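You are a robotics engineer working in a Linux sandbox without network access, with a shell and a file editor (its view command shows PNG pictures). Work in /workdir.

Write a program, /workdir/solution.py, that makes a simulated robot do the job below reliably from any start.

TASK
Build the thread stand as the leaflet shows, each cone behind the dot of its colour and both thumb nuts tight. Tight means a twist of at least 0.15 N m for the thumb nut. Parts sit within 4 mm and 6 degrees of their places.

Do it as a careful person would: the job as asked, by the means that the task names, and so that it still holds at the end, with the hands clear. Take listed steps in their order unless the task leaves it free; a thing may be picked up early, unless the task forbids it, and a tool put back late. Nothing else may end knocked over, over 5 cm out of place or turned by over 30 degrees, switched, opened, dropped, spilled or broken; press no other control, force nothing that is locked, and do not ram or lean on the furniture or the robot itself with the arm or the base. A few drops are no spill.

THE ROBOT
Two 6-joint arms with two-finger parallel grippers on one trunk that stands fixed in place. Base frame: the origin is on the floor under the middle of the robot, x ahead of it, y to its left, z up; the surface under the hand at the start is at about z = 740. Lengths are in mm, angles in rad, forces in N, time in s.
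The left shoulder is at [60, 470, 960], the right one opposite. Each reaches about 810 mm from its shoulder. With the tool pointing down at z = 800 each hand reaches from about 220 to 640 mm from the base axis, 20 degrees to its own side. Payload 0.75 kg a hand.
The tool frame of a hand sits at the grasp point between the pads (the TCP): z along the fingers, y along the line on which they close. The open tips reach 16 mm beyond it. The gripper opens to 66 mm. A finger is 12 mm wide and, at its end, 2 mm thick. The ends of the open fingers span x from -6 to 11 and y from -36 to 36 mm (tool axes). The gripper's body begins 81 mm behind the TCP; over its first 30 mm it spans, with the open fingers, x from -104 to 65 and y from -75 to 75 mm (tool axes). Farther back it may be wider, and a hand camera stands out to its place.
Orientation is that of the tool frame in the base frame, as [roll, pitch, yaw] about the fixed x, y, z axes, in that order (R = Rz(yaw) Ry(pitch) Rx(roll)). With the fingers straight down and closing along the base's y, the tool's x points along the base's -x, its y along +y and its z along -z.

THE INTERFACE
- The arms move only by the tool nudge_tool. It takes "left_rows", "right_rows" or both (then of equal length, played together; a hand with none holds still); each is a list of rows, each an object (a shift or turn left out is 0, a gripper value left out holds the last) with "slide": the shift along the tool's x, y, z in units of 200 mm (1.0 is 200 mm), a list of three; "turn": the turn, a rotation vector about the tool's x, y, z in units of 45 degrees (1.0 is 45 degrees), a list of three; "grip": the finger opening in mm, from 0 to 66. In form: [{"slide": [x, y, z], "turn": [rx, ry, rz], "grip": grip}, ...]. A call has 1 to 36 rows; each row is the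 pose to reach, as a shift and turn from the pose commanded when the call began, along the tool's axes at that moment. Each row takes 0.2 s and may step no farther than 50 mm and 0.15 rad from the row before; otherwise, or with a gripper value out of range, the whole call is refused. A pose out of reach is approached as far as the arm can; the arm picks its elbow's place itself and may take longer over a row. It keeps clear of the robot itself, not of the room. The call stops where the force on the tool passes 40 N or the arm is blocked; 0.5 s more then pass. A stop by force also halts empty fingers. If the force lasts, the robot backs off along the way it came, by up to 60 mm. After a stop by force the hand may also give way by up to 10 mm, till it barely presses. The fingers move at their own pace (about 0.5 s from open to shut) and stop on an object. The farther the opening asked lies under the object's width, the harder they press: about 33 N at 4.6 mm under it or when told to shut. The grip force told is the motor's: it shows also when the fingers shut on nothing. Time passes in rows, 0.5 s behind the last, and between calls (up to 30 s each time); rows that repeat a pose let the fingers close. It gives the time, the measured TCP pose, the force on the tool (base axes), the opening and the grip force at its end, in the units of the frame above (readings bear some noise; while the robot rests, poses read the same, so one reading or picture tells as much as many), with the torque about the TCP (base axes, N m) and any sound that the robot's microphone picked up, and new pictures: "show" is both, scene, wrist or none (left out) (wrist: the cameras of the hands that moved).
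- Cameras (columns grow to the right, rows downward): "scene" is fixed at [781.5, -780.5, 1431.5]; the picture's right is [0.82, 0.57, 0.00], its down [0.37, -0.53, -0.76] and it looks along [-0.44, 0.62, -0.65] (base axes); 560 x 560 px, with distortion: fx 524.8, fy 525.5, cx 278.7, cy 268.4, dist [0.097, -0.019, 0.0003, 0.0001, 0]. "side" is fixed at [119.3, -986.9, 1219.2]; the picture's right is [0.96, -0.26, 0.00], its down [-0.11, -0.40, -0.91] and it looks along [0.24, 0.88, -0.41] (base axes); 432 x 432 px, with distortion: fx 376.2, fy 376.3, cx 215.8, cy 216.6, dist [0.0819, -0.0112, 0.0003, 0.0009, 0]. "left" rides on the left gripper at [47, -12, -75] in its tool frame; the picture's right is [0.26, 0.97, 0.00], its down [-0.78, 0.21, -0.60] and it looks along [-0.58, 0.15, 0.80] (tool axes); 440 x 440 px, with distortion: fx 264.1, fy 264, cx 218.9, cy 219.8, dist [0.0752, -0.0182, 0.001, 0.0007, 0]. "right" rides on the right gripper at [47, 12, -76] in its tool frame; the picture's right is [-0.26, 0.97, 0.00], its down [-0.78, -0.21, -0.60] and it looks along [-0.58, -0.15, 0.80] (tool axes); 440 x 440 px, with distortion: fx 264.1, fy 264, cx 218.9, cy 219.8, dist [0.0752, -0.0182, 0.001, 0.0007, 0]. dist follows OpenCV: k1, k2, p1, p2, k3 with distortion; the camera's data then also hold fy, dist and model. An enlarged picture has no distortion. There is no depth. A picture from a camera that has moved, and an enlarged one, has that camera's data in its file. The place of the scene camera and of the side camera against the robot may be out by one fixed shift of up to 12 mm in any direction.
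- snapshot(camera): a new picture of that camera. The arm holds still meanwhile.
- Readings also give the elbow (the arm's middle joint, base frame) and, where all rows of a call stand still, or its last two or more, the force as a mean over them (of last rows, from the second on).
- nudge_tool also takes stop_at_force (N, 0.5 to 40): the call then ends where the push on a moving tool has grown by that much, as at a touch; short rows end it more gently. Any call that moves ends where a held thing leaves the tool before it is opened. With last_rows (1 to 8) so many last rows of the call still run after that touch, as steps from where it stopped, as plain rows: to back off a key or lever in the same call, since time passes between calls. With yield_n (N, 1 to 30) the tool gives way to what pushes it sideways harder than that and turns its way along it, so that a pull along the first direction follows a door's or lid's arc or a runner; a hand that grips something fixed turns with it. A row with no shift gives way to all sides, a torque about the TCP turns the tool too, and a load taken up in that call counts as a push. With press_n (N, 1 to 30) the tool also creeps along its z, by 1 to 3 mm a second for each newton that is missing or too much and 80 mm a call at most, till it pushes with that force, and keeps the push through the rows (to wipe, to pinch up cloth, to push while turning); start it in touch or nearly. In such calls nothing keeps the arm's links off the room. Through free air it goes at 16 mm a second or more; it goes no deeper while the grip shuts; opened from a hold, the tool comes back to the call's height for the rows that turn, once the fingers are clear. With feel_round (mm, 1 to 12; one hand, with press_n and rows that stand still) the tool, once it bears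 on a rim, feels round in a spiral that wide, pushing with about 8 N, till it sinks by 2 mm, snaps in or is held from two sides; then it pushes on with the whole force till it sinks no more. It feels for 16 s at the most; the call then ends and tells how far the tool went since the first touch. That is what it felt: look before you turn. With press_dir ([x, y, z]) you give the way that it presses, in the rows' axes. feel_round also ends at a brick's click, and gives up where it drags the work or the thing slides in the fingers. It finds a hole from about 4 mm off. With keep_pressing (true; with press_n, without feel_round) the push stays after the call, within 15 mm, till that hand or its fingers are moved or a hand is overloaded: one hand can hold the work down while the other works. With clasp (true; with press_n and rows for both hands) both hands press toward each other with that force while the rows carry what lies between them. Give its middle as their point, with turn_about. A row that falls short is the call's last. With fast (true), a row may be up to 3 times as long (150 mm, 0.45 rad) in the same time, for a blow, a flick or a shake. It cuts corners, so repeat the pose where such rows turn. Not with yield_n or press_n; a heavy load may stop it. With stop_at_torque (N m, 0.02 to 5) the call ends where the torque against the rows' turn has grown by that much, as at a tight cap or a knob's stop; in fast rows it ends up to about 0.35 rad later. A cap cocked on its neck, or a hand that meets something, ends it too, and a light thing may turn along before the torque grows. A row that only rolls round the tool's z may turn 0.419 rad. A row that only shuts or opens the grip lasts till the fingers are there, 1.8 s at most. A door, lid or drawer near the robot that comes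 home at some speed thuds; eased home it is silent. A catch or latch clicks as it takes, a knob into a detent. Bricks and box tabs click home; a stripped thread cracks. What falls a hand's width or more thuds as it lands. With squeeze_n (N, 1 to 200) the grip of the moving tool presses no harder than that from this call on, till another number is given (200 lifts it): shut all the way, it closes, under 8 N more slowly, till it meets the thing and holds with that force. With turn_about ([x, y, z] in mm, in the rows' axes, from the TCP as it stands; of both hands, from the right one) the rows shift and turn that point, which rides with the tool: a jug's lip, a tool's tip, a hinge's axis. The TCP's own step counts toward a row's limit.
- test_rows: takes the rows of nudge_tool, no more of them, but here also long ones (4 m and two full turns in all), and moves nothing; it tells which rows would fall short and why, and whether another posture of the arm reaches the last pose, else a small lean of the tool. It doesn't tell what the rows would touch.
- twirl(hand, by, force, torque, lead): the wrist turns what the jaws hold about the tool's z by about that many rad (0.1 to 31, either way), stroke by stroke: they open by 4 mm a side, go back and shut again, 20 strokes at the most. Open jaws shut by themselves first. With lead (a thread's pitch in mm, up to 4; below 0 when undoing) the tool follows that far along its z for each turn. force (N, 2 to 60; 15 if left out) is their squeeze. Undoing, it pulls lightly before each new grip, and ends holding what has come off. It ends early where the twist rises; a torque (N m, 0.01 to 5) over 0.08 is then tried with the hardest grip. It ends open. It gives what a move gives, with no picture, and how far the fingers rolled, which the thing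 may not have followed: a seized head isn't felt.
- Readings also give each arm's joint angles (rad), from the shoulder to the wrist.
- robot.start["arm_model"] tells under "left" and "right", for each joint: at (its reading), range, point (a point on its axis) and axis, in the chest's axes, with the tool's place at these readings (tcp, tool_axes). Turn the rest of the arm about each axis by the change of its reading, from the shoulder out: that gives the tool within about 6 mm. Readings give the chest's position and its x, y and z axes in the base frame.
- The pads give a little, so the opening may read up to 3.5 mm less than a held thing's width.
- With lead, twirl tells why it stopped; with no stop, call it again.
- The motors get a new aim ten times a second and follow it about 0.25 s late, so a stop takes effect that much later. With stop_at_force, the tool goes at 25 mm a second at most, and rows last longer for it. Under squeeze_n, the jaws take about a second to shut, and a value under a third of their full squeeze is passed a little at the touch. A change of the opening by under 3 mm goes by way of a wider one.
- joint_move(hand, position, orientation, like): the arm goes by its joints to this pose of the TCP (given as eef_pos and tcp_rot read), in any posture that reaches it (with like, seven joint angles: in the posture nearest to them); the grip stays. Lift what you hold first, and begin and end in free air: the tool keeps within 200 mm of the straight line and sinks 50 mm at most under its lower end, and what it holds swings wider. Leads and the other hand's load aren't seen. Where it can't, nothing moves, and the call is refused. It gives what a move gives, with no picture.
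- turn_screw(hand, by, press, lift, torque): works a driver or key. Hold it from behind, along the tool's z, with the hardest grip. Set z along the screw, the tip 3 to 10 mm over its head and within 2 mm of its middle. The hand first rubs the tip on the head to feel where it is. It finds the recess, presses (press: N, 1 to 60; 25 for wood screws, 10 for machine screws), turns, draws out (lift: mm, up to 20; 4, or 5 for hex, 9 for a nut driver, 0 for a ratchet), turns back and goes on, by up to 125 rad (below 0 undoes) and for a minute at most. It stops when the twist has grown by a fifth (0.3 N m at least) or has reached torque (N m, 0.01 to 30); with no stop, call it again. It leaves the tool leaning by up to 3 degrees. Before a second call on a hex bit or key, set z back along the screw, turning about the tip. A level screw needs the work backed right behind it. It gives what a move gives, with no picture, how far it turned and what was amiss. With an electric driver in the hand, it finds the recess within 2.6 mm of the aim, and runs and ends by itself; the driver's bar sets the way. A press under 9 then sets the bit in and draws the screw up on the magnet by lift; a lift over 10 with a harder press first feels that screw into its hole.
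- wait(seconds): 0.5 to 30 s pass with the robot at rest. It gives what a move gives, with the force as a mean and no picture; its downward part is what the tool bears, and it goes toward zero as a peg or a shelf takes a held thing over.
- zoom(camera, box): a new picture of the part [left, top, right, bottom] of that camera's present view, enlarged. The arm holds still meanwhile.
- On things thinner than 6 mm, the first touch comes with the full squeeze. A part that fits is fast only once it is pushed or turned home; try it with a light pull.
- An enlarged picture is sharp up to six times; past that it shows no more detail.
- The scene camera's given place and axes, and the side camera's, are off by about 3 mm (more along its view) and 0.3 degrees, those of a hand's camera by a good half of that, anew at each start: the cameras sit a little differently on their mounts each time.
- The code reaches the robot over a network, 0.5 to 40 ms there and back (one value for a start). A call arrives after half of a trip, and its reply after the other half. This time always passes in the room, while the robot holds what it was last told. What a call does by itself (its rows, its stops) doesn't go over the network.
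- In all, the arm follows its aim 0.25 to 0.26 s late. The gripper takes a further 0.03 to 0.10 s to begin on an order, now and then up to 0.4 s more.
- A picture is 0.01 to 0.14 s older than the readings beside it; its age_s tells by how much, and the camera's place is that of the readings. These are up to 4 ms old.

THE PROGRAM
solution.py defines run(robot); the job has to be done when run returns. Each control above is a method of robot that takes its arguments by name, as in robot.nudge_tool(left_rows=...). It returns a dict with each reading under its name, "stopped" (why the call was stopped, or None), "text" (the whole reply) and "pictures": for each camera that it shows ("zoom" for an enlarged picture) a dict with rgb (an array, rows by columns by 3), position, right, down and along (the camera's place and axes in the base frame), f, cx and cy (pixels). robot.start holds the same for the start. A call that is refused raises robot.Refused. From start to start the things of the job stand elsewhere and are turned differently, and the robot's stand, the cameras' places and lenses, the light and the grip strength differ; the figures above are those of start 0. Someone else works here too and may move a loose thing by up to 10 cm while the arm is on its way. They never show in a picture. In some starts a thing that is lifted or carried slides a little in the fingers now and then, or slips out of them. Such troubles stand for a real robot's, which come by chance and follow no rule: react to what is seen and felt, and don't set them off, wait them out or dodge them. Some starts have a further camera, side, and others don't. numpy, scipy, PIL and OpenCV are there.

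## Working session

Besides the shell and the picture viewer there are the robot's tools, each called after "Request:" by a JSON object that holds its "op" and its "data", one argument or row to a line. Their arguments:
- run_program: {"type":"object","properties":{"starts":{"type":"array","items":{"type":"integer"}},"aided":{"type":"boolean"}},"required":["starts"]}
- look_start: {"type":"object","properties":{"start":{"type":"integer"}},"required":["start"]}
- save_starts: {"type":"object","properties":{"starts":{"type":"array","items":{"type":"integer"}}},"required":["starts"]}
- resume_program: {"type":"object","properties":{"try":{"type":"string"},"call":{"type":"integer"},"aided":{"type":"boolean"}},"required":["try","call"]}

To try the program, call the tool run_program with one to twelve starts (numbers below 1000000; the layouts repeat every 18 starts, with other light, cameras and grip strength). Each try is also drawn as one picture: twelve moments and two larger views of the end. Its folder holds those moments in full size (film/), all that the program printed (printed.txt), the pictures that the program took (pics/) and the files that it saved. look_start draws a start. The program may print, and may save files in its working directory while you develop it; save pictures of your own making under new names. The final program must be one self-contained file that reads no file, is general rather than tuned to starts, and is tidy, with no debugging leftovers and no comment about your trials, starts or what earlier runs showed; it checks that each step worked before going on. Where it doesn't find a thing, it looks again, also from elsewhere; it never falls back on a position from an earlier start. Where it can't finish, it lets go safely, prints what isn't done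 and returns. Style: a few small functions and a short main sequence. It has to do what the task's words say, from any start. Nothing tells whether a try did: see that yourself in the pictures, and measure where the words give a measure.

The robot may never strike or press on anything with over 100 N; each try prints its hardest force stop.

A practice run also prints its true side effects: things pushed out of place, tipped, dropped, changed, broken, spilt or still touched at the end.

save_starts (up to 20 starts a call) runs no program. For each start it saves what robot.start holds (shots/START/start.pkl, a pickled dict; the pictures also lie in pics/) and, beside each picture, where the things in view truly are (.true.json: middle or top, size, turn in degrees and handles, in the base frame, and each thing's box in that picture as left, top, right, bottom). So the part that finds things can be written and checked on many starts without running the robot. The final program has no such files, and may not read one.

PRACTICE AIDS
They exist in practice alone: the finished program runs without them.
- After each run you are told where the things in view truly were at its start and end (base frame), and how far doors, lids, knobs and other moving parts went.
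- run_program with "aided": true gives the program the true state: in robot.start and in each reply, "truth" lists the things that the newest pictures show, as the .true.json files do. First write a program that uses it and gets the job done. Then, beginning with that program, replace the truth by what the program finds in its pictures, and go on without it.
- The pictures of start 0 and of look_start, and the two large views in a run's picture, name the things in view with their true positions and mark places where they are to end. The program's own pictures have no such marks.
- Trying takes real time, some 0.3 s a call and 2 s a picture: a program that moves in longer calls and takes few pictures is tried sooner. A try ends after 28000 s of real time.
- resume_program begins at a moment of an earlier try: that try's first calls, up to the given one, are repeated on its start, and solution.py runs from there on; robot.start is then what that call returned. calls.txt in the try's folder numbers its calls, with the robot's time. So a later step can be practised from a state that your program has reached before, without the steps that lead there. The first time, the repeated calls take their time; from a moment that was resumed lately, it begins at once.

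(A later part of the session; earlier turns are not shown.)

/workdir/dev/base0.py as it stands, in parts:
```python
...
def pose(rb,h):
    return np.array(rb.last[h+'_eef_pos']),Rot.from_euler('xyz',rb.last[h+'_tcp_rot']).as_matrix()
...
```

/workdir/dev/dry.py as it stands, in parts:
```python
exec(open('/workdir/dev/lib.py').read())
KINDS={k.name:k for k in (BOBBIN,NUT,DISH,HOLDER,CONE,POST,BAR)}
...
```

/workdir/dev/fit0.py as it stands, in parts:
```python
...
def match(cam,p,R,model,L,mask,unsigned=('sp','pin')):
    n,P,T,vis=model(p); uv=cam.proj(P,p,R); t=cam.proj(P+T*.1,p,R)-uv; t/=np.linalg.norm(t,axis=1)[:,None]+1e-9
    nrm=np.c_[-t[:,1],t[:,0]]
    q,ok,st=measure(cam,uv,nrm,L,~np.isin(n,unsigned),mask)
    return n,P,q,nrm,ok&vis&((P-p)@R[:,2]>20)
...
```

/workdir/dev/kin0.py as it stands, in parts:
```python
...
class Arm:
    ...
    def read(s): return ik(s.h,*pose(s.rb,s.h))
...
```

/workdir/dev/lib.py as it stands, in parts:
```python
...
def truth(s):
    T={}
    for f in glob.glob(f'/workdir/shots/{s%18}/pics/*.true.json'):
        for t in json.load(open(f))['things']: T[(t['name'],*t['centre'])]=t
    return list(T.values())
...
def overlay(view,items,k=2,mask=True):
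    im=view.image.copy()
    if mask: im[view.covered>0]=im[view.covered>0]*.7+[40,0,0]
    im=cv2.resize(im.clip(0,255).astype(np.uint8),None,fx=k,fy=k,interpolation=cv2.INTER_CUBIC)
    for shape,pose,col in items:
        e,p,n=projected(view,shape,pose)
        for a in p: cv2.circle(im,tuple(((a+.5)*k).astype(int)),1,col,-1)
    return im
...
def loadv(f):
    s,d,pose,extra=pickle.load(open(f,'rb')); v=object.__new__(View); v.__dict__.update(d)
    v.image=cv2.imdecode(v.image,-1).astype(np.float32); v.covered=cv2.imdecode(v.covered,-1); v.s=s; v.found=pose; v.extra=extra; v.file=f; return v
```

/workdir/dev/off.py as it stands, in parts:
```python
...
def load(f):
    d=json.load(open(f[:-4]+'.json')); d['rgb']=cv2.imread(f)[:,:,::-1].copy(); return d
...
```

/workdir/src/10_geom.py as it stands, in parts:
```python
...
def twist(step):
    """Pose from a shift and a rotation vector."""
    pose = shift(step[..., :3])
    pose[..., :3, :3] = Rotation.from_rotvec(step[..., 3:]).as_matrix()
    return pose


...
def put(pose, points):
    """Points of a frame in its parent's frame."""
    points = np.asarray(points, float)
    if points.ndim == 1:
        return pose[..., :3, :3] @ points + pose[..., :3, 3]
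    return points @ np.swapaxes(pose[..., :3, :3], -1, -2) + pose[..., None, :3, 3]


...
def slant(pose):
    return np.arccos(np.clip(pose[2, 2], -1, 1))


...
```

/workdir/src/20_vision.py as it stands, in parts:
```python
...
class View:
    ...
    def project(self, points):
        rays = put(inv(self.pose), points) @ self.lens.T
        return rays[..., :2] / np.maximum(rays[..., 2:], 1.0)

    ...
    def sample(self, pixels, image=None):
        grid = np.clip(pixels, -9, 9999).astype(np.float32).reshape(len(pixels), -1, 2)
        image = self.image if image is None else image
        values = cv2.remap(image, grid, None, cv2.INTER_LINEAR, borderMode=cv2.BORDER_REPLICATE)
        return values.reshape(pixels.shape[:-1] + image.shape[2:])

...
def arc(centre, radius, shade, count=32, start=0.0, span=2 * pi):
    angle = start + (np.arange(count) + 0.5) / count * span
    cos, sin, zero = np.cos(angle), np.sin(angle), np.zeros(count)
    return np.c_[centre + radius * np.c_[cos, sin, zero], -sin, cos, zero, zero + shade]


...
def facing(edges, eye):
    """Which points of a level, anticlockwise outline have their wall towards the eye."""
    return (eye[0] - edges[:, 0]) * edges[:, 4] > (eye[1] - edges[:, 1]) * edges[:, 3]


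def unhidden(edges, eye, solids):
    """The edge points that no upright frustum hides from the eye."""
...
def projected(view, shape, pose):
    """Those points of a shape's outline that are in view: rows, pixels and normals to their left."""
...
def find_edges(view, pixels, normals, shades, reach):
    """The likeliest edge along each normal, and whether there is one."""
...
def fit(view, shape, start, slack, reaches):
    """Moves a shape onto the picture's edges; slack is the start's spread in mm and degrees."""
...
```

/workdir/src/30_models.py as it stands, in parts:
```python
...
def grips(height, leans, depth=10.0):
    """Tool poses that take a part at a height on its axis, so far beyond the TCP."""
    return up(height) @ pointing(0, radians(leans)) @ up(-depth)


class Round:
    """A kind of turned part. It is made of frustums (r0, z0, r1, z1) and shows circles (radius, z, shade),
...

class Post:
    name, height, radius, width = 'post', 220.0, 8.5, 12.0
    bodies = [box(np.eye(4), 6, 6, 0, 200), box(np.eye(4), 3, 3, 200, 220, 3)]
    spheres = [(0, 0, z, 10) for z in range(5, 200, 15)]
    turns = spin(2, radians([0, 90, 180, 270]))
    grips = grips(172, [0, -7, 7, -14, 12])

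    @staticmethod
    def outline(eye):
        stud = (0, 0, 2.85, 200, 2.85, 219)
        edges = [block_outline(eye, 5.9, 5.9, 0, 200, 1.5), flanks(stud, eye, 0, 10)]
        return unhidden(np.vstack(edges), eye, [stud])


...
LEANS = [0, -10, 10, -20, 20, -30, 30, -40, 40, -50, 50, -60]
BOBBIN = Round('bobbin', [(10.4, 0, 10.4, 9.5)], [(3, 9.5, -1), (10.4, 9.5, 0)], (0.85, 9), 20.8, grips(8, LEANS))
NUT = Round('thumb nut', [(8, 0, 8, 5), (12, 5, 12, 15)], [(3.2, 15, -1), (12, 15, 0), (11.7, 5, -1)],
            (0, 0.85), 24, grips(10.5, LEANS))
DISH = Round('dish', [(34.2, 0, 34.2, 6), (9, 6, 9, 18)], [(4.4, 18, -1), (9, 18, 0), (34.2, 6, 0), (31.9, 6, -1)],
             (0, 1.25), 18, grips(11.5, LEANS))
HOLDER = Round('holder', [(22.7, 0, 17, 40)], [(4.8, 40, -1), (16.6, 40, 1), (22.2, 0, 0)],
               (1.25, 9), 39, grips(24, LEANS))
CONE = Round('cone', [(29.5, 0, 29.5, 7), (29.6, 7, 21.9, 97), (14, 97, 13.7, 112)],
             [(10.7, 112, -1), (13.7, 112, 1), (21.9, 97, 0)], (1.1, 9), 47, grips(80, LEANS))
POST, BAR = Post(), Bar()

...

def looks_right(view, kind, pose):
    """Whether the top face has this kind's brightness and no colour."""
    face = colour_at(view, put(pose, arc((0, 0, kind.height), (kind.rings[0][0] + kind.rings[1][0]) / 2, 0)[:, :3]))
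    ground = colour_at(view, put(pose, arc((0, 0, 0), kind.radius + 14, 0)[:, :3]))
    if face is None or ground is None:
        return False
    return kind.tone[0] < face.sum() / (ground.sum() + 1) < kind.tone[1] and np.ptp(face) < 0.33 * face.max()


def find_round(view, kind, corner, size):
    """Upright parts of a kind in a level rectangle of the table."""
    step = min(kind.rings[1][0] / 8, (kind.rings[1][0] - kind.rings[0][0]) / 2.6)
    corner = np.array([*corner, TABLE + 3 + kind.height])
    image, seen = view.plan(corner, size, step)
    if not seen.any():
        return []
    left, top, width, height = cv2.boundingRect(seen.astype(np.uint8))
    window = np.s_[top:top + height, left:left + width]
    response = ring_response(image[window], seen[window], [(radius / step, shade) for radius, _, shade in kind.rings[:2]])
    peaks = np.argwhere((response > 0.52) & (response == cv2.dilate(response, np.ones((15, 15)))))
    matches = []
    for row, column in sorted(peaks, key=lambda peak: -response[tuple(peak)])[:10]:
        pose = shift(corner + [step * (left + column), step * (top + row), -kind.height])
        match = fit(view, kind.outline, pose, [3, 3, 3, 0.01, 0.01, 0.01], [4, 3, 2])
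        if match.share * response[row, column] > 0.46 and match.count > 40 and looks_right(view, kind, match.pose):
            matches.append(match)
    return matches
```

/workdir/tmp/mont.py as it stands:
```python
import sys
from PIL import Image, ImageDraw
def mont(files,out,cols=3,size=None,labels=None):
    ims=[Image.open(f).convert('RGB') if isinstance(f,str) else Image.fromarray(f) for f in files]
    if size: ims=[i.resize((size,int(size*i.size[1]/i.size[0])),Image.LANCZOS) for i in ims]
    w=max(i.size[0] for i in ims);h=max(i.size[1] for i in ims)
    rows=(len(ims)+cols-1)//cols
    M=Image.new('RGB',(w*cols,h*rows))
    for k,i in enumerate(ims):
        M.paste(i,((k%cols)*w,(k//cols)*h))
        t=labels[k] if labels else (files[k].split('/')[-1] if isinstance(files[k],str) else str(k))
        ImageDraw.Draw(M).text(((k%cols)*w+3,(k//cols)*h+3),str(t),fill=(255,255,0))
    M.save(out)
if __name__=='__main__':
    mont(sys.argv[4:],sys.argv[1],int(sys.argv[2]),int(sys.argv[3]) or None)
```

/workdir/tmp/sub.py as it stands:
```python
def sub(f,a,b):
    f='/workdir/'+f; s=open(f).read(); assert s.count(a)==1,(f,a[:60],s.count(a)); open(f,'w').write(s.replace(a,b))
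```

```bash
cd /workdir && awk '$1>=102' runs/016_start0/out.txt | grep -v steer | cut -c1-110 | head -75
```

```text
102 66s post post guide bar coneyellow conered conegreen coneblue dish dish dish dish holder holder holder hol
102 66s === seat bobbin [ 0. -37. 16.]
102 66s direct 10.93 right 10.00
104 78s measure bobbin right 1.00 68 [-0.8 -2.1 2.8] 0.02
109 84s gap 19.10 33.40 [1.1 1.1 0.6]
110 84s measure bobbin right 1.00 51 [-0.3 -0. 1.3] 0.02
110 84s hold [ 3. 0.1 16.9] [-10.2 0. ] 19.10
112 85s measure bobbin right 0.92 47 [-0.8 -0.3 0.9] 0.57
112 85s hold [ 3.7 0.3 15.9] [-10.7 -0.2] 19.10
114 90s measure bobbin right 0.94 48 [-0. -0.1 0.1] 1.12
114 90s hold [ 3.8 0.2 15.7] [-11.3 0.5] 19.10
115 90s base right 0.96 90 [0.7 0.4 0.3 0.1 0. 0. ]
124 98s engage 0 [0. 0. 0.] [-1.5 -1.3 -7.4] -1.20 -3.70 4.30
125 100s down -3.00 [-0.9 -0.1 2.6] -7.40 -11.40 13.80
128 103s measure bobbin right 0.46 31 [-0.7 0.1 4.1] 0.01
129 103s base right 0.98 88 [-0.4 0.4 0.5 0.3 0. 0.1]
129 103s === seat dish [-109.5 11. 16. ]
129 103s relay [268. 0. 740.] 2.25 right 0.00
131 106s measure dish right 0.93 126 [-0.3 -0.8 1.2] 0.03
134 109s gap 16.40 32.80 [-0.7 0.9 -0.5]
135 109s measure dish right 0.85 75 [-0.4 -0.2 0.7] 0.01
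135 109s hold [ 0.3 -0. 20.3] [-0. 0.1] 16.40
137 111s measure dish right 0.85 76 [0. 0. 0.] 0.09
137 111s hold [ 0.3 -0. 20.3] [0. 0.] 16.40
139 115s measure dish right 0.85 76 [ 0. 0.1 -0.1] 0.72
139 115s hold [ 0.2 0. 20.4] [-0.1 -0. ] 16.40
147 123s direct 6.49 left 0.00
150 128s measure dish left 0.49 67 [1.1 4.2 0.8] 0.02
159 138s gap 17.60 32.70 [ 1. -3.1 4.7]
160 138s measure dish left 0.59 54 [ 2.5 -1.5 2.1] 0.05
160 138s hold [ 0.8 1.3 24.1] [-0.4 -0.3] 17.60
162 139s measure dish left 0.67 62 [-0.1 -0.3 0.1] 1.61
162 139s hold [ 0.6 1.1 24. ] [ 0.9 -0.1] 17.20
164 142s measure dish left 0.59 54 [0.2 0. 0.3] 0.69
164 142s hold [ 0.4 1.2 23.7] [ 1.9 -0.3] 17.20
165 142s base left 0.99 68 [-0.4 0.3 0.1 0.2 -0.1 -0.1]
176 153s engage 0 [0. 0. 0.] [ 2.4 0.3 -6. ] 2.40 -1.70 6.00
177 154s down 55.67 [ 2.6 0.7 56.3] 2.70 -0.50 5.10
178 155s down 26.33 [ 2.8 1.3 28.2] 4.20 -2.10 4.90
179 156s down -3.00 [ 3.2 1.4 -0.6] 3.60 -3.50 6.80
182 159s measure dish left 0.78 97 [-1.2 0.9 1.2] 0.01
183 159s base left 1.00 61 [-0.6 -0.6 0.3 0. -0.1 -0.1]
183 159s === seat dish [-36.5 11. 16. ]
183 159s direct 6.04 right -20.00
186 163s measure dish right 0.94 126 [-0.8 -1.2 0.7] 0.01
194 171s gap 16.80 32.80 [0.4 1.8 1.1]
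195 171s measure dish right 0.84 76 [0.5 0.5 1.5] 0.08
195 171s hold [-2.9 -0. 20.7] [19.5 0.2] 16.80
197 172s measure dish right 0.92 83 [ 0.1 -0.1 0.1] 0.75
197 172s hold [-2.9 -0.2 20.5] [19.5 0.9] 16.80
199 177s measure dish right 0.59 53 [-0. -0.2 -0.4] 0.40
199 177s hold [-3.2 -0.2 20.8] [19.6 1.1] 16.80
200 177s base right 0.99 91 [ 0.8 0.8 0.3 0. -0.1 0. ]
210 187s engage 0 [0. 0. 0.] [ 0.6 0.2 -8.4] 2.70 2.40 3.90
211 188s down 55.67 [-0. -0.7 54.8] -0.30 0.30 3.50
212 190s down 26.33 [ 0.6 -0.3 26.6] -1.20 -0.90 3.50
213 191s down -3.00 [ 0.3 -0.2 0.8] -7.90 -10.40 8.90
216 195s measure dish right 0.76 90 [0.1 0.3 1. ] 0.03
217 195s base right 0.96 102 [-0.5 -0.5 0.1 -0.1 -0.1 -0.2]
217 195s === seat dish [36.5 11. 16. ]
217 195s direct 6.50 right 0.00
219 199s measure dish right 0.96 131 [-0.8 0.2 1.4] 0.04
223 203s gap 16.00 33.00 [-0.4 0.5 0.2]
224 203s measure dish right 0.94 82 [-0.1 -0.1 0.8] 0.05
224 203s hold [-0.1 -0.1 20.9] [ 0.3 -0.2] 16.00
226 204s measure dish right 0.87 76 [-0. 0. 0.1] 0.25
226 204s hold [-0.1 -0. 20.8] [ 0.4 -0.4] 16.00
228 208s measure dish right 0.95 82 [ 0.1 0. -0.1] 1.05
228 208s hold [-0.2 -0.1 20.9] [ 0.3 -0.3] 16.00
229 208s base right 0.99 78 [ 0.5 -0.6 -0.6 -0.2 0.1 0.4]
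239 218s engage 0 [0. 0. 0.] [ 0. -0.9 -9.4] -4.10 -6.20 2.80
240 219s down 55.67 [ 0.6 -0. 57.3] 0.20 1.00 3.70
241 220s down 26.33 [-0.2 -0.3 27.7] 0.80 2.20 3.90
242 222s down -3.00 [ 1. -0.5 1. ] -0.80 -0.50 9.80
245 224s measure dish right 0.76 97 [ 0.9 -0.5 0.7] 0.01
```

```bash
cd /workdir && for s in 0 1 3; do grep "measure holder" runs/016_start$s/out.txt | cut -d' ' -f1,5-; done; grep -h engage runs/016_start*/out.txt | awk '{printf "%s ",$4}'
```

```text
280 left 0.67 53 [-2. 2.3 3.5] 0.03
287 left 0.55 27 [-0.8 -0.4 -0.3] 0.09
289 left 0.78 25 [0.6 0.3 0.3] 1.13
291 left 0.52 26 [ 0.5 -0.4 0. ] 1.46
307 left 0.43 36 [-0.2 1.9 2. ] 0.07
310 left 0.64 54 [0.8 2.2 4.2] 0.04
316 left 0.37 25 [-0.1 0.2 -1.1] 0.04
312 left 0.52 44 [-0.9 0.5 0.1] 0.02
321 left 0.51 39 [ 1.1 0. -0.8] 0.04
323 left 0.56 43 [1.2 0.1 0.7] 1.83
325 left 0.52 40 [-1.6 -0.9 0.5] 2.08
340 left 0.40 34 [-1. 0.4 1.5] 0.01
343 left 0.60 50 [-0.6 -1.9 2.4] 0.01
350 left 0.50 35 [ 0.5 -0.6 0.1] 0.07
352 left 0.53 37 [-1. 0.4 0.9] 2.12
354 left 0.53 37 [-0.2 0.6 0.4] 1.13
367 left 0.36 30 [ 0.3 -1.3 0.4] 0.08
370 left 0.50 42 [-0.7 -0.9 1. ] 0.05
378 left 0.38 25 [ 0.2 -0.3 0.8] 0.09
260 left 0.65 55 [-0.6 -0.5 3.5] 0.01
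268 left 0.63 49 [ 0.1 -0.8 1.1] 0.02
270 left 0.42 32 [ 0.8 -0.5 1.8] 1.68
272 left 0.57 44 [-1.2 0.3 0.3] 1.36
284 left 0.55 46 [-0.1 0.1 4.3] 0.01
287 left 0.54 45 [-0.2 -0.6 -1.4] 0.03
291 left 0.46 32 [-0.9 0.2 0.1] 0.09
293 left 0.51 36 [-1.9 -0.3 0.3] 2.80
295 left 0.41 29 [-0.6 1. 1.1] 1.52
307 left 0.42 35 [ 0.5 -0.6 0.2] 0.03
310 left 0.48 40 [-0.4 -0. -0.4] 0.02
319 left 0.37 23 [ 0.4 -0.6 0. ] 0.05
0 0 0 0 0 0 0 1 2 0 0 0 1 2 3 4 5 6 7 8 9 0 0 1 2 0 0 0 0 0 0 0 0 
```

```bash
cd /workdir && awk '$1>=139 && $1<=176' runs/016_start0/out.txt | grep steer | cut -d' ' -f1,4- | tr '\n' ';'; cd runs/016_start0; python3 ../../tmp/mont.py ../../tmp/a.png 4 400 m0128.jpg m0150.jpg m0160.jpg m0199.jpg m0280.jpg m0307.jpg m0310.jpg m0316.jpg
```

```text
140 [-3.2 0.4 -4.7];141 [-3.1 -0.4 -3.9];142 [-2.9 -1.3 -3.6];143 [-3.5 -1.5 -3.1];144 [-2.7 -0.9 -2.8];151 [4.1 2.5 0.4];152 [ 1.2 -1. -3.5];153 [-0. 1.8 -0.4];154 [-1.1 1.9 -4.8];155 [-1.3 1.8 -4.7];156 [-1.7 2.3 -4.5];157 [-1.6 2.3 -4.5];158 [-1.6 2.3 -4.3];166 [ 2.5 -0.2 7. ];167 [-1.8 0. -5.4];168 [-1.6 -0.6 2.2];169 [-0.9 -1.6 -1.1];170 [-0.7 0. 1.8];171 [ 0.6 -1.3 1.8];172 [0.5 0.4 2.4];173 [-1.2 2.5 -5. ];174 [0.7 0.2 1.4];175 [0.8 0.1 1.3];
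```

View /workdir/tmp/a.png

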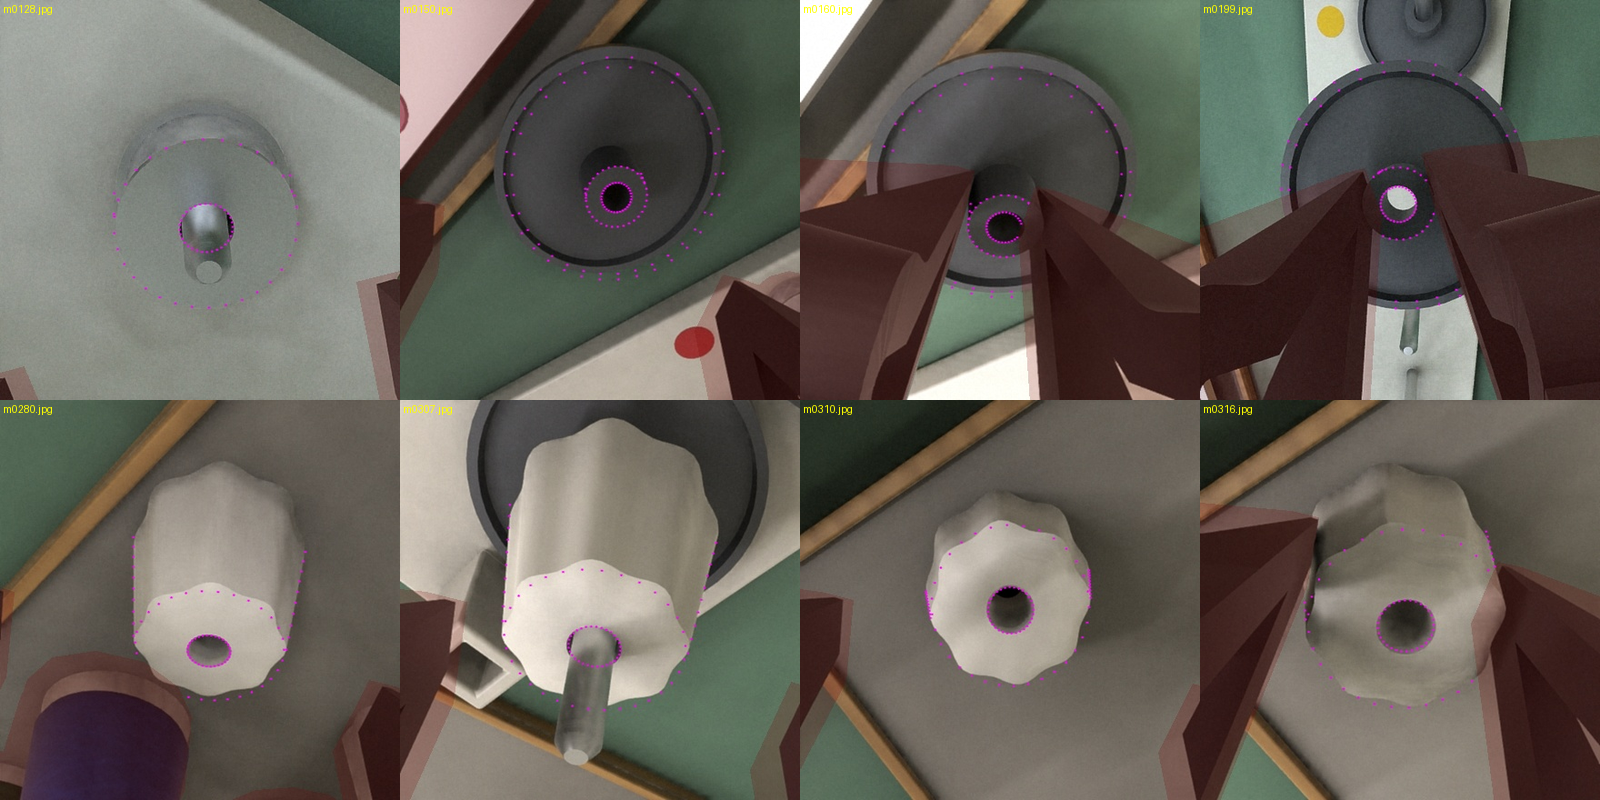

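```bash
cd /workdir && cat > tmp/t13.py <<'E'
exec(open('dev/lib.py').read())
print({t['name']:t.get('size') for t in truth(0)})
# holder profile
for f,z,r in (('runs/016_start0/v0310.pkl',40,16.6),('runs/016_start0/v0280.pkl',40,16.6),('runs/016_start0/v0307.pkl',0,22.2)):
    v=loadv(f); P=v.found
    e=arc((0,0,z),r,0,120); pix=v.project(put(P,e[:,:3])); 
    rr=np.arange(r-2.5,r+2.5,.02); ang=np.arctan2(e[:,1],e[:,0])
    pts=np.stack([np.cos(ang)[:,None]*rr,np.sin(ang)[:,None]*rr,np.zeros((120,len(rr)))+z],-1)
    pr=v.sample(v.project(put(P,pts.reshape(-1,3))).reshape(120,-1,2)).mean(2)
    g=gaussian_filter1d(pr,5,axis=1,order=1); R=rr[g.argmin(1)]; ok=g.min(1)<-.6
    if z==0: ok&=facing(e,put(inv(P),v.pose[:3,3]))
    A=np.c_[np.ones(120),np.cos(ang),np.sin(ang),np.cos(8*ang),np.sin(8*ang),np.cos(16*ang),np.sin(16*ang)]
    for _ in range(4):
        c=np.linalg.lstsq(A[ok],R[ok],rcond=None)[0]; res=R-A@c; ok&=abs(res)<max(.15,2.5*res[ok].std())
    print(ok.sum(),P[2,3].round(1),c[:3],np.hypot(*c[3:5]).round(2),np.hypot(*c[5:7]).round(2),np.degrees(2*np.arctan2(c[4],c[3])-np.arctan2(c[6],c[5])).round(),res[ok].std().round(2))
E
python3 tmp/t13.py
```

```text
{'thread stand base': [354.0, 110.0, 101.0], 'cone dish': [69.0, 69.0, 18.0], 'cone holder': [46.0, 46.0, 40.0], 'yellow overlock cone': [59.0, 59.0, 112.0], 'green overlock cone': [59.0, 59.0, 112.0], 'red overlock cone': [59.0, 59.0, 112.0], 'blue overlock cone': [59.0, 59.0, 112.0], 'thread guide bar': [344.0, 22.0, 8.0], 'square post': [12.0, 12.0, 220.0]}
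102 750.2 [16.41 -0.7   0.29] 0.77 0.12 -187.0 0.28
107 749.5 [16.15 -1.31 -1.21] 0.55 0.01 54.0 0.32
50 776.0 [21.73  0.74  0.39] 0.93 0.0 19.0 0.14
```

```bash
cd /workdir && python3 - <<'E'
exec(open('tmp/sub.py').read())
sub('src/30_models.py','''class Post:''','''class Fluted(Round):
    """A turned part with eight ribs."""

    def outline(self, eye):
        edges = [arc((0, 0, self.height), self.rings[0][0], -1)]
        angle = np.arange(64) * pi / 32
        for radius, z, _ in self.rings[1:]:
            rim = radius * (1 + np.cos(8 * angle) / 24) * np.exp(1j * angle)
            way = np.exp(1j * np.angle(np.roll(rim, -1) - np.roll(rim, 1)))
            edges.append(np.c_[rim.real, rim.imag, np.full(64, z), way.real, way.imag, np.zeros((64, 2))])
        return unhidden(np.vstack(edges), eye, np.multiply(self.solids, [1, 1, 0.92, 1, 0.92, 1]))


class Post:''')
sub('src/30_models.py','''HOLDER = Round('holder', [(22.7, 0, 17, 40)], [(4.8, 40, -1), (16.6, 40, 1), (22.2, 0, 0)],
               (1.25, 9)''','''HOLDER = Fluted('holder', [(23, 0, 17, 40)], [(4.8, 40, -1), (16.3, 40, 1), (22.1, 0, 0)],
                (1.25, 9)''')
sub('src/30_models.py','''def looks_right(''','''def fit_part(view, kind, pose, slack, reaches):
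    """Fits a part from starts that differ by a small turn."""
    starts = pose @ kind.turns[:3 if kind is HOLDER else 1]
    return max((fit(view, kind.outline, start, slack, reaches) for start in starts), key=lambda match: match.count)


def looks_right(''')
sub('src/30_models.py',"match = fit(view, kind.outline, pose, [3, 3, 3, 0.01, 0.01, 0.01], [4, 3, 2])","match = fit_part(view, kind, pose, [3, 3, 3, 0.01, 0.01, 5], [4, 3, 2])")
E
cat > tmp/t14.py <<'E'
exec(open('dev/lib.py').read())
K={'bobbin':BOBBIN,'dish':DISH,'holder':HOLDER,'cone':CONE,'thumb':NUT}
name=sys.argv[1]; kind=K[name]; ims=[]
for f in sorted(glob.glob('runs/%s/v*.pkl'%sys.argv[2])):
    s=pickle.load(open(f,'rb'))[0].split()
    if s[0]!='measure' or s[1]!=name: continue
    v=loadv(f); bel,tool,base,held=v.extra; t=3 if held else .1
    m=fit_part(v,kind,v.found,[3,3,5,t,t,5],[10,6,4,3])
    print(f[9:-4],'H' if held else ' ','%.2f %d z %.1f tilt %.1f'%(m.share,m.count,m.pose[2,3],np.degrees(slant(m.pose))),(inv(tool)@m.pose)[:3,3].round(1) if held else '',end=' | ' if len(ims)%2==0 else '\n')
    ims.append(overlay(v,[(kind.outline,m.pose,(255,0,255))],k=1))
mont(ims[:8],'tmp/a.png',4,400)
E
python3 tmp/t14.py holder '016_start*'
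```

```text
start0/v0280   0.44 56 z 745.2 tilt 0.0  | start0/v0287 H 0.61 59 z 745.0 tilt 1.5 [ 8.   0.1 35.5]
start0/v0289 H 0.79 53 z 791.8 tilt 1.6 [ 7.8  0.1 33. ] | start0/v0291 H 0.59 58 z 865.7 tilt 3.6 [ 8.3  0.2 35.4]
start0/v0307   0.44 58 z 772.9 tilt 0.0  | start0/v0310   0.62 82 z 747.3 tilt 0.2 
start0/v0316 H 0.62 69 z 747.0 tilt 1.9 [-5.1  0.3 34.9] | start1/v0312   0.62 86 z 747.8 tilt 0.1 
start1/v0321 H 0.83 92 z 747.4 tilt 1.6 [-9.2  0.5 30.3] | start1/v0323 H 0.78 86 z 792.1 tilt 1.4 [-9.2  0.5 30.3]
start1/v0325 H 0.43 48 z 870.9 tilt 2.0 [-9.5  2.1 27.7] | start1/v0340   0.59 82 z 777.9 tilt 0.2 
start1/v0343   0.60 81 z 741.0 tilt 0.1  | start1/v0350 H 0.74 80 z 741.2 tilt 1.7 [-4.8  0.3 33.1]
start1/v0352 H 0.72 78 z 783.7 tilt 2.0 [-4.7  0.3 33. ] | start1/v0354 H 0.75 83 z 867.0 tilt 0.3 [-4.7  0.3 33.1]
start1/v0367   0.61 84 z 778.1 tilt 0.2  | start1/v0370   0.53 71 z 745.2 tilt 0.2 
start1/v0378 H 0.63 73 z 744.9 tilt 0.6 [-5.5  0.6 35. ] | start3/v0260   0.49 65 z 747.4 tilt 0.2 
start3/v0268 H 0.82 86 z 748.6 tilt 1.0 [-12.   0.  30.] | start3/v0270 H 0.76 81 z 792.3 tilt 0.8 [-11.9  -0.   30. ]
start3/v0272 H 0.63 67 z 865.0 tilt 1.2 [-12.9   1.3  29.4] | start3/v0284   0.58 78 z 778.0 tilt 0.1 
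start3/v0287   0.57 78 z 747.5 tilt 0.2  | start3/v0291 H 0.70 80 z 746.9 tilt 1.8 [-3.9  0.2 30.9]
start3/v0293 H 0.65 74 z 792.4 tilt 1.7 [-3.9  0.2 30.8] | start3/v0295 H 0.71 81 z 869.9 tilt 4.3 [-4.5  0.1 31. ]
start3/v0307   0.60 81 z 777.2 tilt 0.0  | start3/v0310   0.50 68 z 746.2 tilt 0.1 
start3/v0319 H 0.62 70 z 746.4 tilt 2.4 [-2.4 -0.1 33.6] | 
```

View /workdir/tmp/a.png

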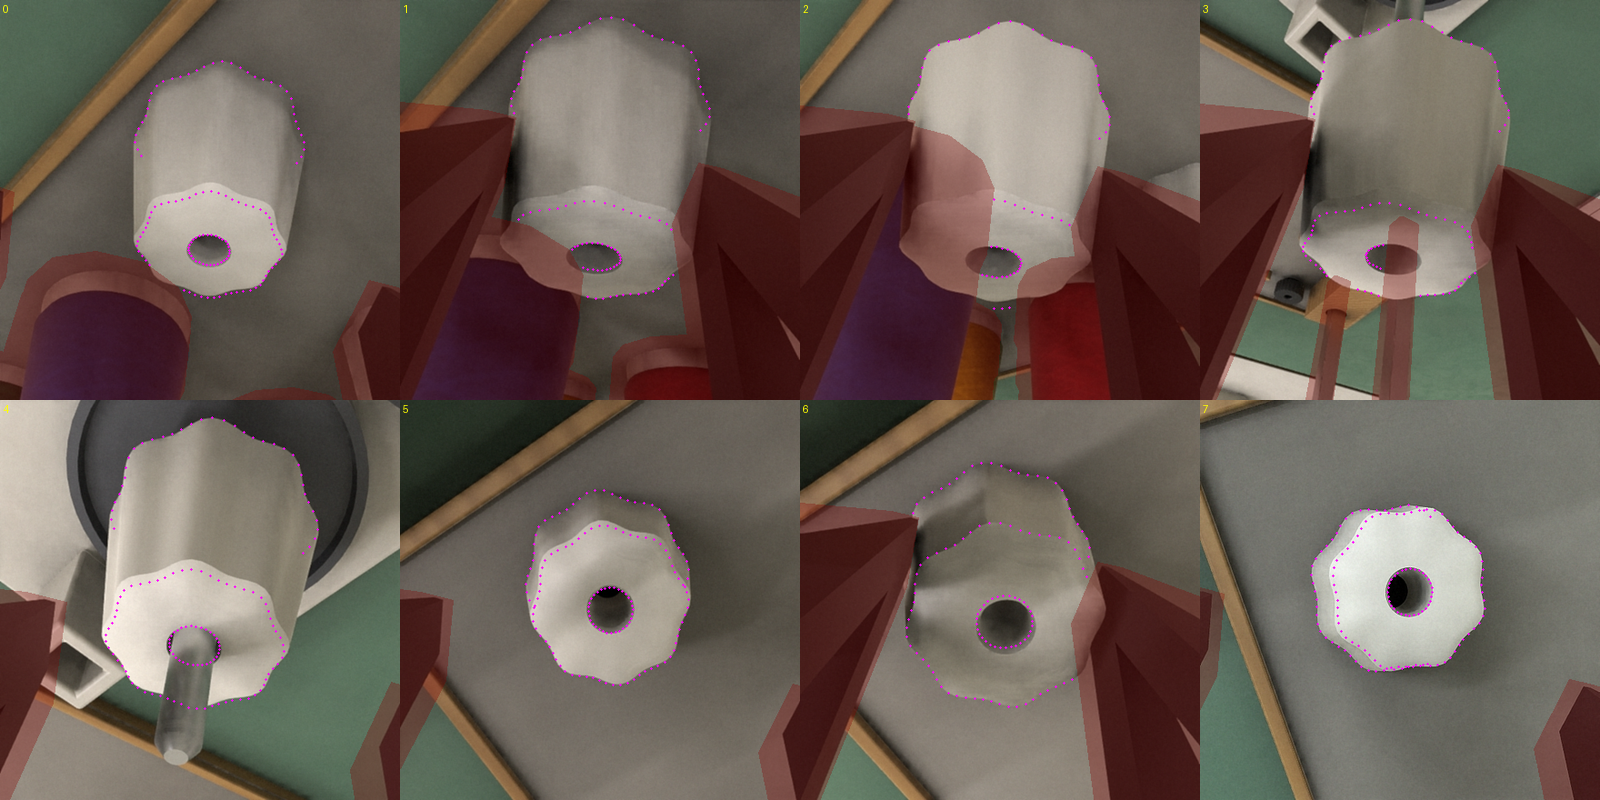

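```bash
cd /workdir && cat > tmp/t15.py <<'E'
exec(open('dev/lib.py').read())
K={'bobbin':BOBBIN,'dish':DISH,'holder':HOLDER,'cone':CONE,'thumb':NUT}
name=sys.argv[1]; kind=K[name]; V=[]
if len(sys.argv)>3: kind.rings=eval(sys.argv[3])
if len(sys.argv)>4: kind.solids=[(0,0,*s) for s in eval(sys.argv[4])]
for f in sorted(glob.glob('runs/%s/v*.pkl'%sys.argv[2])):
    s=pickle.load(open(f,'rb'))[0].split()
    if s[0]=='measure' and s[1]==name: V.append(loadv(f))
V=V[::max(1,len(V)//45)]
for it in range(5):
    n=len(kind.rings); H=np.diag([1,1.]*n)*.5; H[1,1]=1e6; g=np.zeros(2*n); R=np.array(kind.rings,float); sh=[]; dz=[]; cnt=np.zeros((n,2))
    for v in V:
        bel,tool,base,held=v.extra; t=3 if held else .3
        m=fit_part(v,kind,v.found,[3,3,5,t,t,5],[10,6,4,3]); v.found=P=m.pose; sh.append(m.share)
        e,pix,nor=projected(v,kind.outline,P); fd,good=find_edges(v,pix,nor,e[:,6],5)
        rad=np.hypot(e[:,0],e[:,1]); d=np.hypot((rad[:,None]-R[:,0])/2,5*(e[:,2:3]-R[:,1])); k=d.argmin(1); isr=abs(e[:,5])<.01
        res=lambda P,pts:((v.project(put(P,pts))-fd)*nor).sum(1)
        r0=res(P,e[:,:3]); Jp=np.array([(res(P@twist(s),e[:,:3])-r0)/1e-4 for s in 1e-4*np.eye(6)]).T
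        Jr=np.zeros((len(e),2*n)); u=np.c_[e[:,:2]/rad[:,None],0*rad]
        Jr[np.arange(len(e)),2*k]=(res(P,e[:,:3]+1e-3*u)-r0)/1e-3*isr; Jr[np.arange(len(e)),2*k+1]=(res(P,e[:,:3]+[0,0,1e-3])-r0)/1e-3*isr
        w=good*isr/(1+r0**2/2)/4; pr=np.diag([1e-3]*3+[radians(t)**-2]*2+[10]); gp=np.zeros(6)
        for i in range(n): cnt[i]+=[(isr&(k==i)&good&(abs(r0)<1.2)).sum(),(isr&(k==i)).sum()]
        fl=min((740,746),key=lambda z:abs(z-P[2,3]))
        if abs(fl-P[2,3])<4 or 746<P[2,3]<752: dz.append((held,P[2,3]-fl))
        A=(Jp.T*w)@Jp+pr; Bm=(Jp.T*w)@Jr
        H+=(Jr.T*w)@Jr-Bm.T@inv(A)@Bm; g+=(Jr.T*w)@r0-Bm.T@inv(A)@((Jp.T*w)@r0+gp)
    R[:,:2]-=np.linalg.solve(H,g).reshape(-1,2); kind.rings=[tuple(r) for r in R]; dz=np.array(dz)
    if it in(0,4): print(R[:,:2].round(2).tolist(),'share %.2f min %.2f'%(np.mean(sh),min(sh)),(cnt[:,0]/cnt[:,1]).round(2),'dz hover %.1f+-%.1f held %.1f+-%.1f'%tuple(f(dz[dz[:,0]==h,1]) for h in (0,1) for f in (np.mean,np.std)))
o=np.argsort(sh)[:8]; mont([overlay(V[i],[(kind.outline,V[i].found,(255,0,255))],k=1) for i in o],'tmp/a.png',4,400,[V[i].file[5:] for i in o])
E
python3 tmp/t15.py holder '016_start*' '[(4.8,40,-1),(17,37,0),(22.1,0,0)]' '[(23,0,17.7,37),(17.5,37,16,40)]' &
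python3 tmp/t15.py dish '016_start*' '[(4.4, 18, -1), (9, 18, 0), (34.2, 6.2, 0), (31.9, 6.2, -1)]' '[(34.2, 0, 34.2, 5), (9, 5, 9, 17.5)]'; wait
python3 tmp/t15.py bobbin '016_start*' '[(3,9.5,-1),(10.4,9.5,0),(10.4,0,0)]' '[(10.2,0.5,10.2,9.2)]'
```

```text
[[4.73, 40.0], [16.05, 37.76], [20.88, 2.53]] share 0.77 min 0.56 [0.43 0.89 0.85] dz hover 1.6+-0.4 held 1.5+-0.5
[[4.54, 40.0], [15.11, 38.14], [19.6, 4.9]] share 0.93 min 0.79 [0.89 0.92 0.99] dz hover nan+-nan held 4.5+-1.4
[[4.47, 18.0], [8.98, 17.94], [34.3, 6.05], [31.73, 6.08]] share 0.86 min 0.46 [0.84 0.78 0.87 0.93] dz hover 1.0+-0.5 held 1.3+-0.4
[[4.47, 18.0], [8.96, 17.93], [34.3, 5.91], [31.71, 5.97]] share 0.86 min 0.47 [0.85 0.77 0.89 0.94] dz hover 1.3+-0.6 held 1.4+-0.3
[[3.08, 9.5], [10.41, 9.45], [10.45, 0.14]] share 0.76 min 0.42 [0.68 0.87 0.76] dz hover -0.8+-2.4 held -1.3+-2.2
[[3.1, 9.5], [10.43, 9.44], [10.52, 0.38]] share 0.81 min 0.36 [0.81 0.84 0.74] dz hover 0.7+-2.3 held 2.4+-0.4
numpy/_core/fromnumeric.py:3860: RuntimeWarning: Mean of empty slice.
  return _methods._mean(a, axis=axis, dtype=dtype,
numpy/_core/_methods.py:144: RuntimeWarning: invalid value encountered in scalar divide
  ret = ret.dtype.type(ret / rcount)
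numpy/_core/_methods.py:222: RuntimeWarning: Degrees of freedom <= 0 for slice
  ret = _var(a, axis=axis, dtype=dtype, out=out, ddof=ddof,
numpy/_core/_methods.py:180: RuntimeWarning: invalid value encountered in divide
  arrmean = um.true_divide(arrmean, div, out=arrmean,
numpy/_core/_methods.py:214: RuntimeWarning: invalid value encountered in scalar divide
  ret = ret.dtype.type(ret / rcount)
```

```bash
cd /workdir && python3 - <<'E'
exec(open('tmp/sub.py').read())
s=open('src/30_models.py').read()
a=s.index("BOBBIN = Round("); b=s.index("POST, BAR = ")
s=s[:a]+'''BOBBIN = Round('bobbin', [(10.5, 0, 10.5, 11)], [(3.1, 11, -1), (10.5, 11, 0), (10.5, 1.4, 0)],
               (0.85, 9), 21, grips(8, LEANS))
NUT = Round('thumb nut', [(8, 0, 8, 5), (12, 5, 12, 15)], [(3.2, 15, -1), (12, 15, 0), (11.7, 5, -1)],
            (0, 0.85), 24, grips(10.5, LEANS))
DISH = Round('dish', [(34.5, 0, 34.5, 6), (9, 6, 9, 18)], [(4.5, 18, -1), (9, 18, 0), (34.5, 6, 0), (31.9, 6, -1)],
             (0, 1.25), 18, grips(11.5, LEANS))
HOLDER = Fluted('holder', [(23, 0, 17.5, 40)], [(5.1, 40, -1), (17.1, 37.8, 1), (22.2, 0.2, 0)],
                (1.25, 9), 39, grips(24, LEANS))
CONE = Round('cone', [(29.5, 0, 29.5, 7), (29.6, 7, 21.9, 97), (14, 97, 13.7, 112)],
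             [(10.7, 112, -1), (13.7, 112, 1), (21.9, 97, 0)], (1.1, 9), 47, grips(80, LEANS))
'''+s[b:]
open('src/30_models.py','w').write(s)
E
python3 tmp/t14.py holder '016_start*' | awk '{print}' | head -8; python3 tmp/t14.py bobbin '016_start*'
```

```text
start0/v0280   0.97 105 z 746.1 tilt 0.0  | start0/v0287 H 0.96 75 z 746.3 tilt 0.3 [ 8.   0.1 34.1]
start0/v0289 H 0.95 60 z 790.8 tilt 0.5 [ 8.   0.1 34.1] | start0/v0291 H 0.88 70 z 867.0 tilt 1.7 [ 8.1  0.1 34. ]
start0/v0307   0.88 99 z 774.0 tilt 0.1  | start0/v0310   0.88 114 z 746.2 tilt 0.2 
start0/v0316 H 0.90 88 z 746.4 tilt 0.2 [-5.3  0.3 35.5] | start1/v0312   0.88 120 z 746.1 tilt 0.1 
start1/v0321 H 0.96 100 z 746.2 tilt 0.3 [-9.7  0.5 31.4] | start1/v0323 H 0.94 99 z 790.9 tilt 0.4 [-9.7  0.6 31.4]
start1/v0325 H 0.88 92 z 867.5 tilt 2.1 [-9.8  0.5 31.4] | start1/v0340   0.84 114 z 774.5 tilt 0.2 
start1/v0343   0.97 123 z 740.1 tilt 0.1  | start1/v0350 H 0.95 92 z 740.5 tilt 0.1 [-5.   0.3 33.7]
start1/v0352 H 0.97 94 z 783.1 tilt 0.4 [-5.   0.3 33.6] | start1/v0354 H 0.95 93 z 866.4 tilt 2.1 [-5.   0.3 33.8]
start0/v0104   1.00 85 z 745.9 tilt 0.1  | start0/v0110 H 0.95 60 z 745.5 tilt 1.1 [ 2.1 -0.2 20.2]
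start0/v0112 H 0.98 62 z 790.6 tilt 1.1 [ 2.1 -0.2 20.3] | start0/v0114 H 0.92 57 z 804.3 tilt 0.8 [ 3.2  0.1 18.7]
start0/v0128   0.40 34 z 755.3 tilt 0.0  | start1/v0104   0.97 78 z 740.0 tilt 0.0 
start1/v0112 H 0.95 61 z 740.3 tilt 1.8 [-5.5 -0.2 17.2] | start1/v0114 H 0.79 50 z 783.1 tilt 1.6 [-5.7 -0.  17.3]
start1/v0117 H 0.75 49 z 811.1 tilt 2.0 [-5.7 -0.2 17.5] | start1/v0133   0.85 61 z 755.9 tilt 0.0 
start3/v0104   0.96 75 z 741.1 tilt 0.0  | start3/v0112 H 0.95 59 z 740.7 tilt 0.4 [-3.6  0.3 20.9]
start3/v0114 H 0.74 46 z 786.8 tilt 0.5 [-3.7  0.3 21. ] | start3/v0116 H 0.74 46 z 810.1 tilt 1.9 [-3.8  0.2 21. ]
start3/v0128   0.76 60 z 755.9 tilt 0.0  | 
```

View /workdir/tmp/a.png

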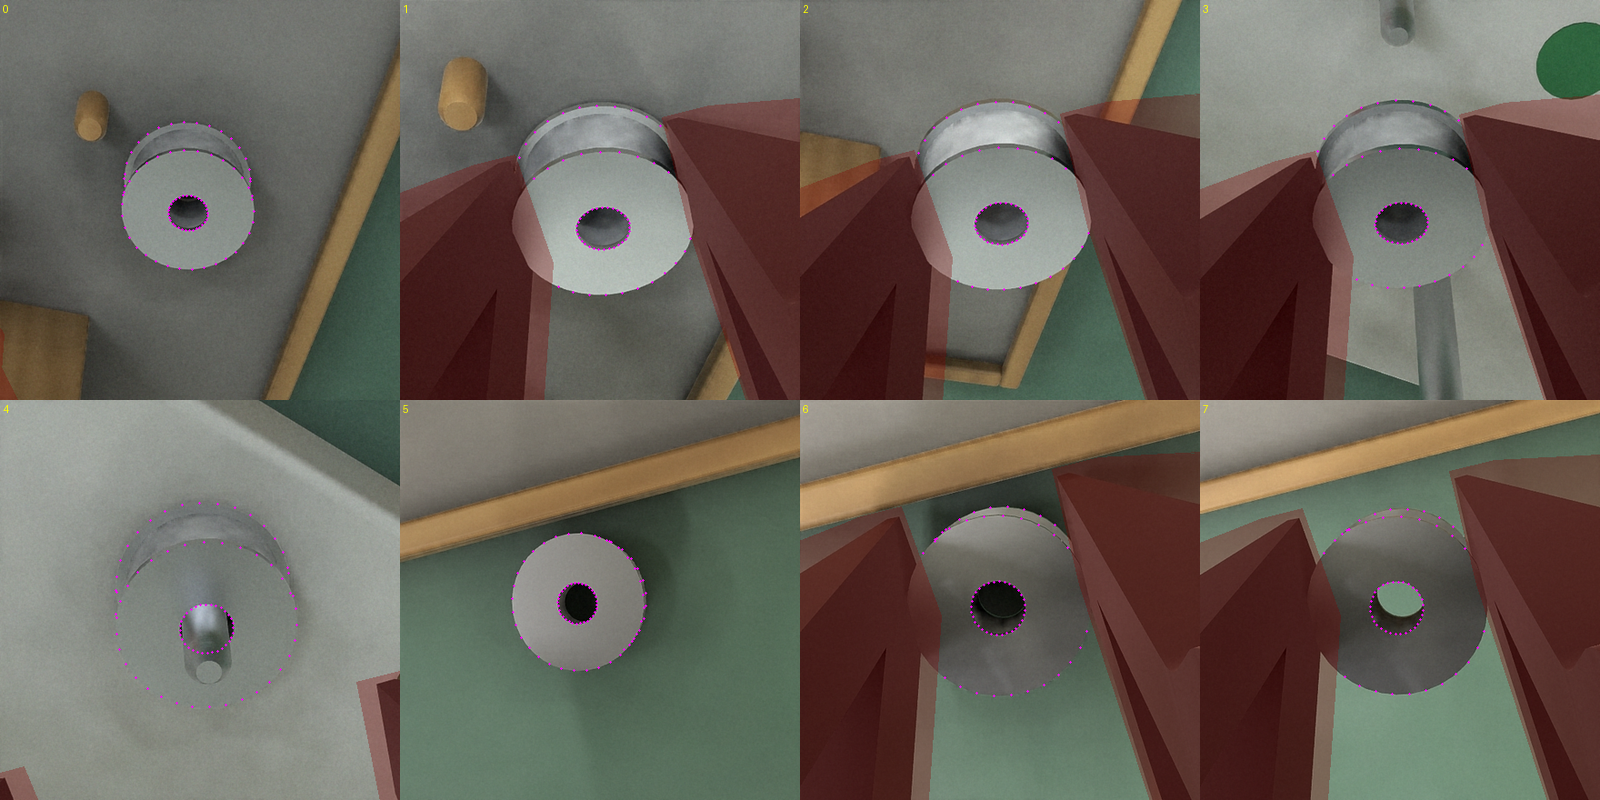

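```bash
cd /workdir && cat > tmp/st.py <<'E'
import sys,glob,re,numpy as np
np.set_printoptions(precision=1,suppress=True)
G={}
for f in sorted(glob.glob('runs/%s/out.txt'%sys.argv[1])):
    cur=[]
    for l in open(f):
        w=l.split()
        if w[2]=='steer': cur.append(np.array(re.findall(r'-?\d+\.\d*',' '.join(w[3:])),float)[:3])
        elif cur: G.setdefault(w[2],[]).append(cur); cur=[]
for k,v in G.items():
    print(k,len(v),'tries',np.bincount([len(c) for c in v]),'first rms',np.sqrt(np.mean([c[0]**2 for c in v],0)),'last rms',np.sqrt(np.mean([c[-1]**2 for c in v],0)))
E
python3 tmp/st.py '016_*'; for s in 0 1 3; do grep -E "engage|hold |===|steer" runs/016_start$s/out.txt | grep -B7 -A3 "engage 1 " | grep -v === | cut -d' ' -f1,3- | tr '\n' ';'; echo; done
```

```text
gap 27 tries [0 0 2 4 3 3 6 5 2 0 2] first rms [2.2 2.7 2.3] last rms [1.2 1.  1.1]
engage 20 tries [0 0 0 3 4 1 2 2 3 4 1] first rms [2.8 1.6 3.2] last rms [0.7 0.7 1.7]
direct 4 tries [0 2 1 0 0 1] first rms [2.1 1.7 2.7] last rms [2.2 1.1 1.7]

120 steer [-1.2 2.6 4.3];121 steer [-2.3 -1.9 -4.1];122 steer [-2.3 -2. -4.4];123 steer [-1.7 -2.8 -3.7];124 steer [-0.7 -0.9 -0.3];125 steer [ 0.4 0.4 -0.4];126 engage 0 [0. 0. 0.] [2.2 4.5 1.5] -9.90 -15.90 5.60;127 engage 1 [-0.6 0.5 0. ] [2.3 3.5 1.4] 11.00 17.60 8.00;129 engage 2 [ 0.1 -1.1 0. ] [ 0.3 -0.6 -7.1] 1.10 1.80 4.00;137 steer [1.7 0.3 0.5];--;251 steer [-1.3 1.1 -0.7];252 steer [-0.8 0.7 -1.6];253 steer [-0.7 1.1 0.9];254 steer [-0.6 1.1 1.1];255 steer [-1.2 -1.1 -4. ];256 steer [0.2 1.9 2. ];257 engage 0 [0. 0. 0.] [ 0.3 0.9 -2.9] -2.30 -0.80 6.20;258 engage 1 [-0.6 0.5 0. ] [-0.2 0.8 -4.1] 0.10 3.50 4.20;260 engage 2 [ 0.1 -1.1 0. ] [ 0.7 0.9 -2.7] -2.10 0.40 6.10;261 engage 3 [0.8 1.1 0. ] [ 0.7 1. -3.1] -13.10 -19.90 5.40;263 engage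 4 [-1.6 -0.3 0. ] [ 0.2 0.7 -2.7] 0.50 2.80 5.00;--;323 hold [-10.5 1.3 31.4] [21.1 -1.1] 38.60;325 hold [-11.3 2.8 30.6] [22.2 -3.3] 38.60;327 steer [-2.4 0.2 0.2];328 steer [-1.2 -0.9 3.3];329 steer [-0.2 0.2 -0.9];330 steer [ 0.1 -0.8 0.5];331 engage 0 [0. 0. 0.] [ 2.7 -2.1 0.7] 0.90 -2.60 7.90;332 engage 1 [-0.6 0.5 0. ] [ 3.3 -2.9 -0. ] 0.70 0.20 5.10;334 engage 2 [ 0.1 -1.1 0. ] [-0.6 -2.2 -6.9] 0.90 -3.30 4.10;344 steer [ 0.1 3.5 -1.8];
```

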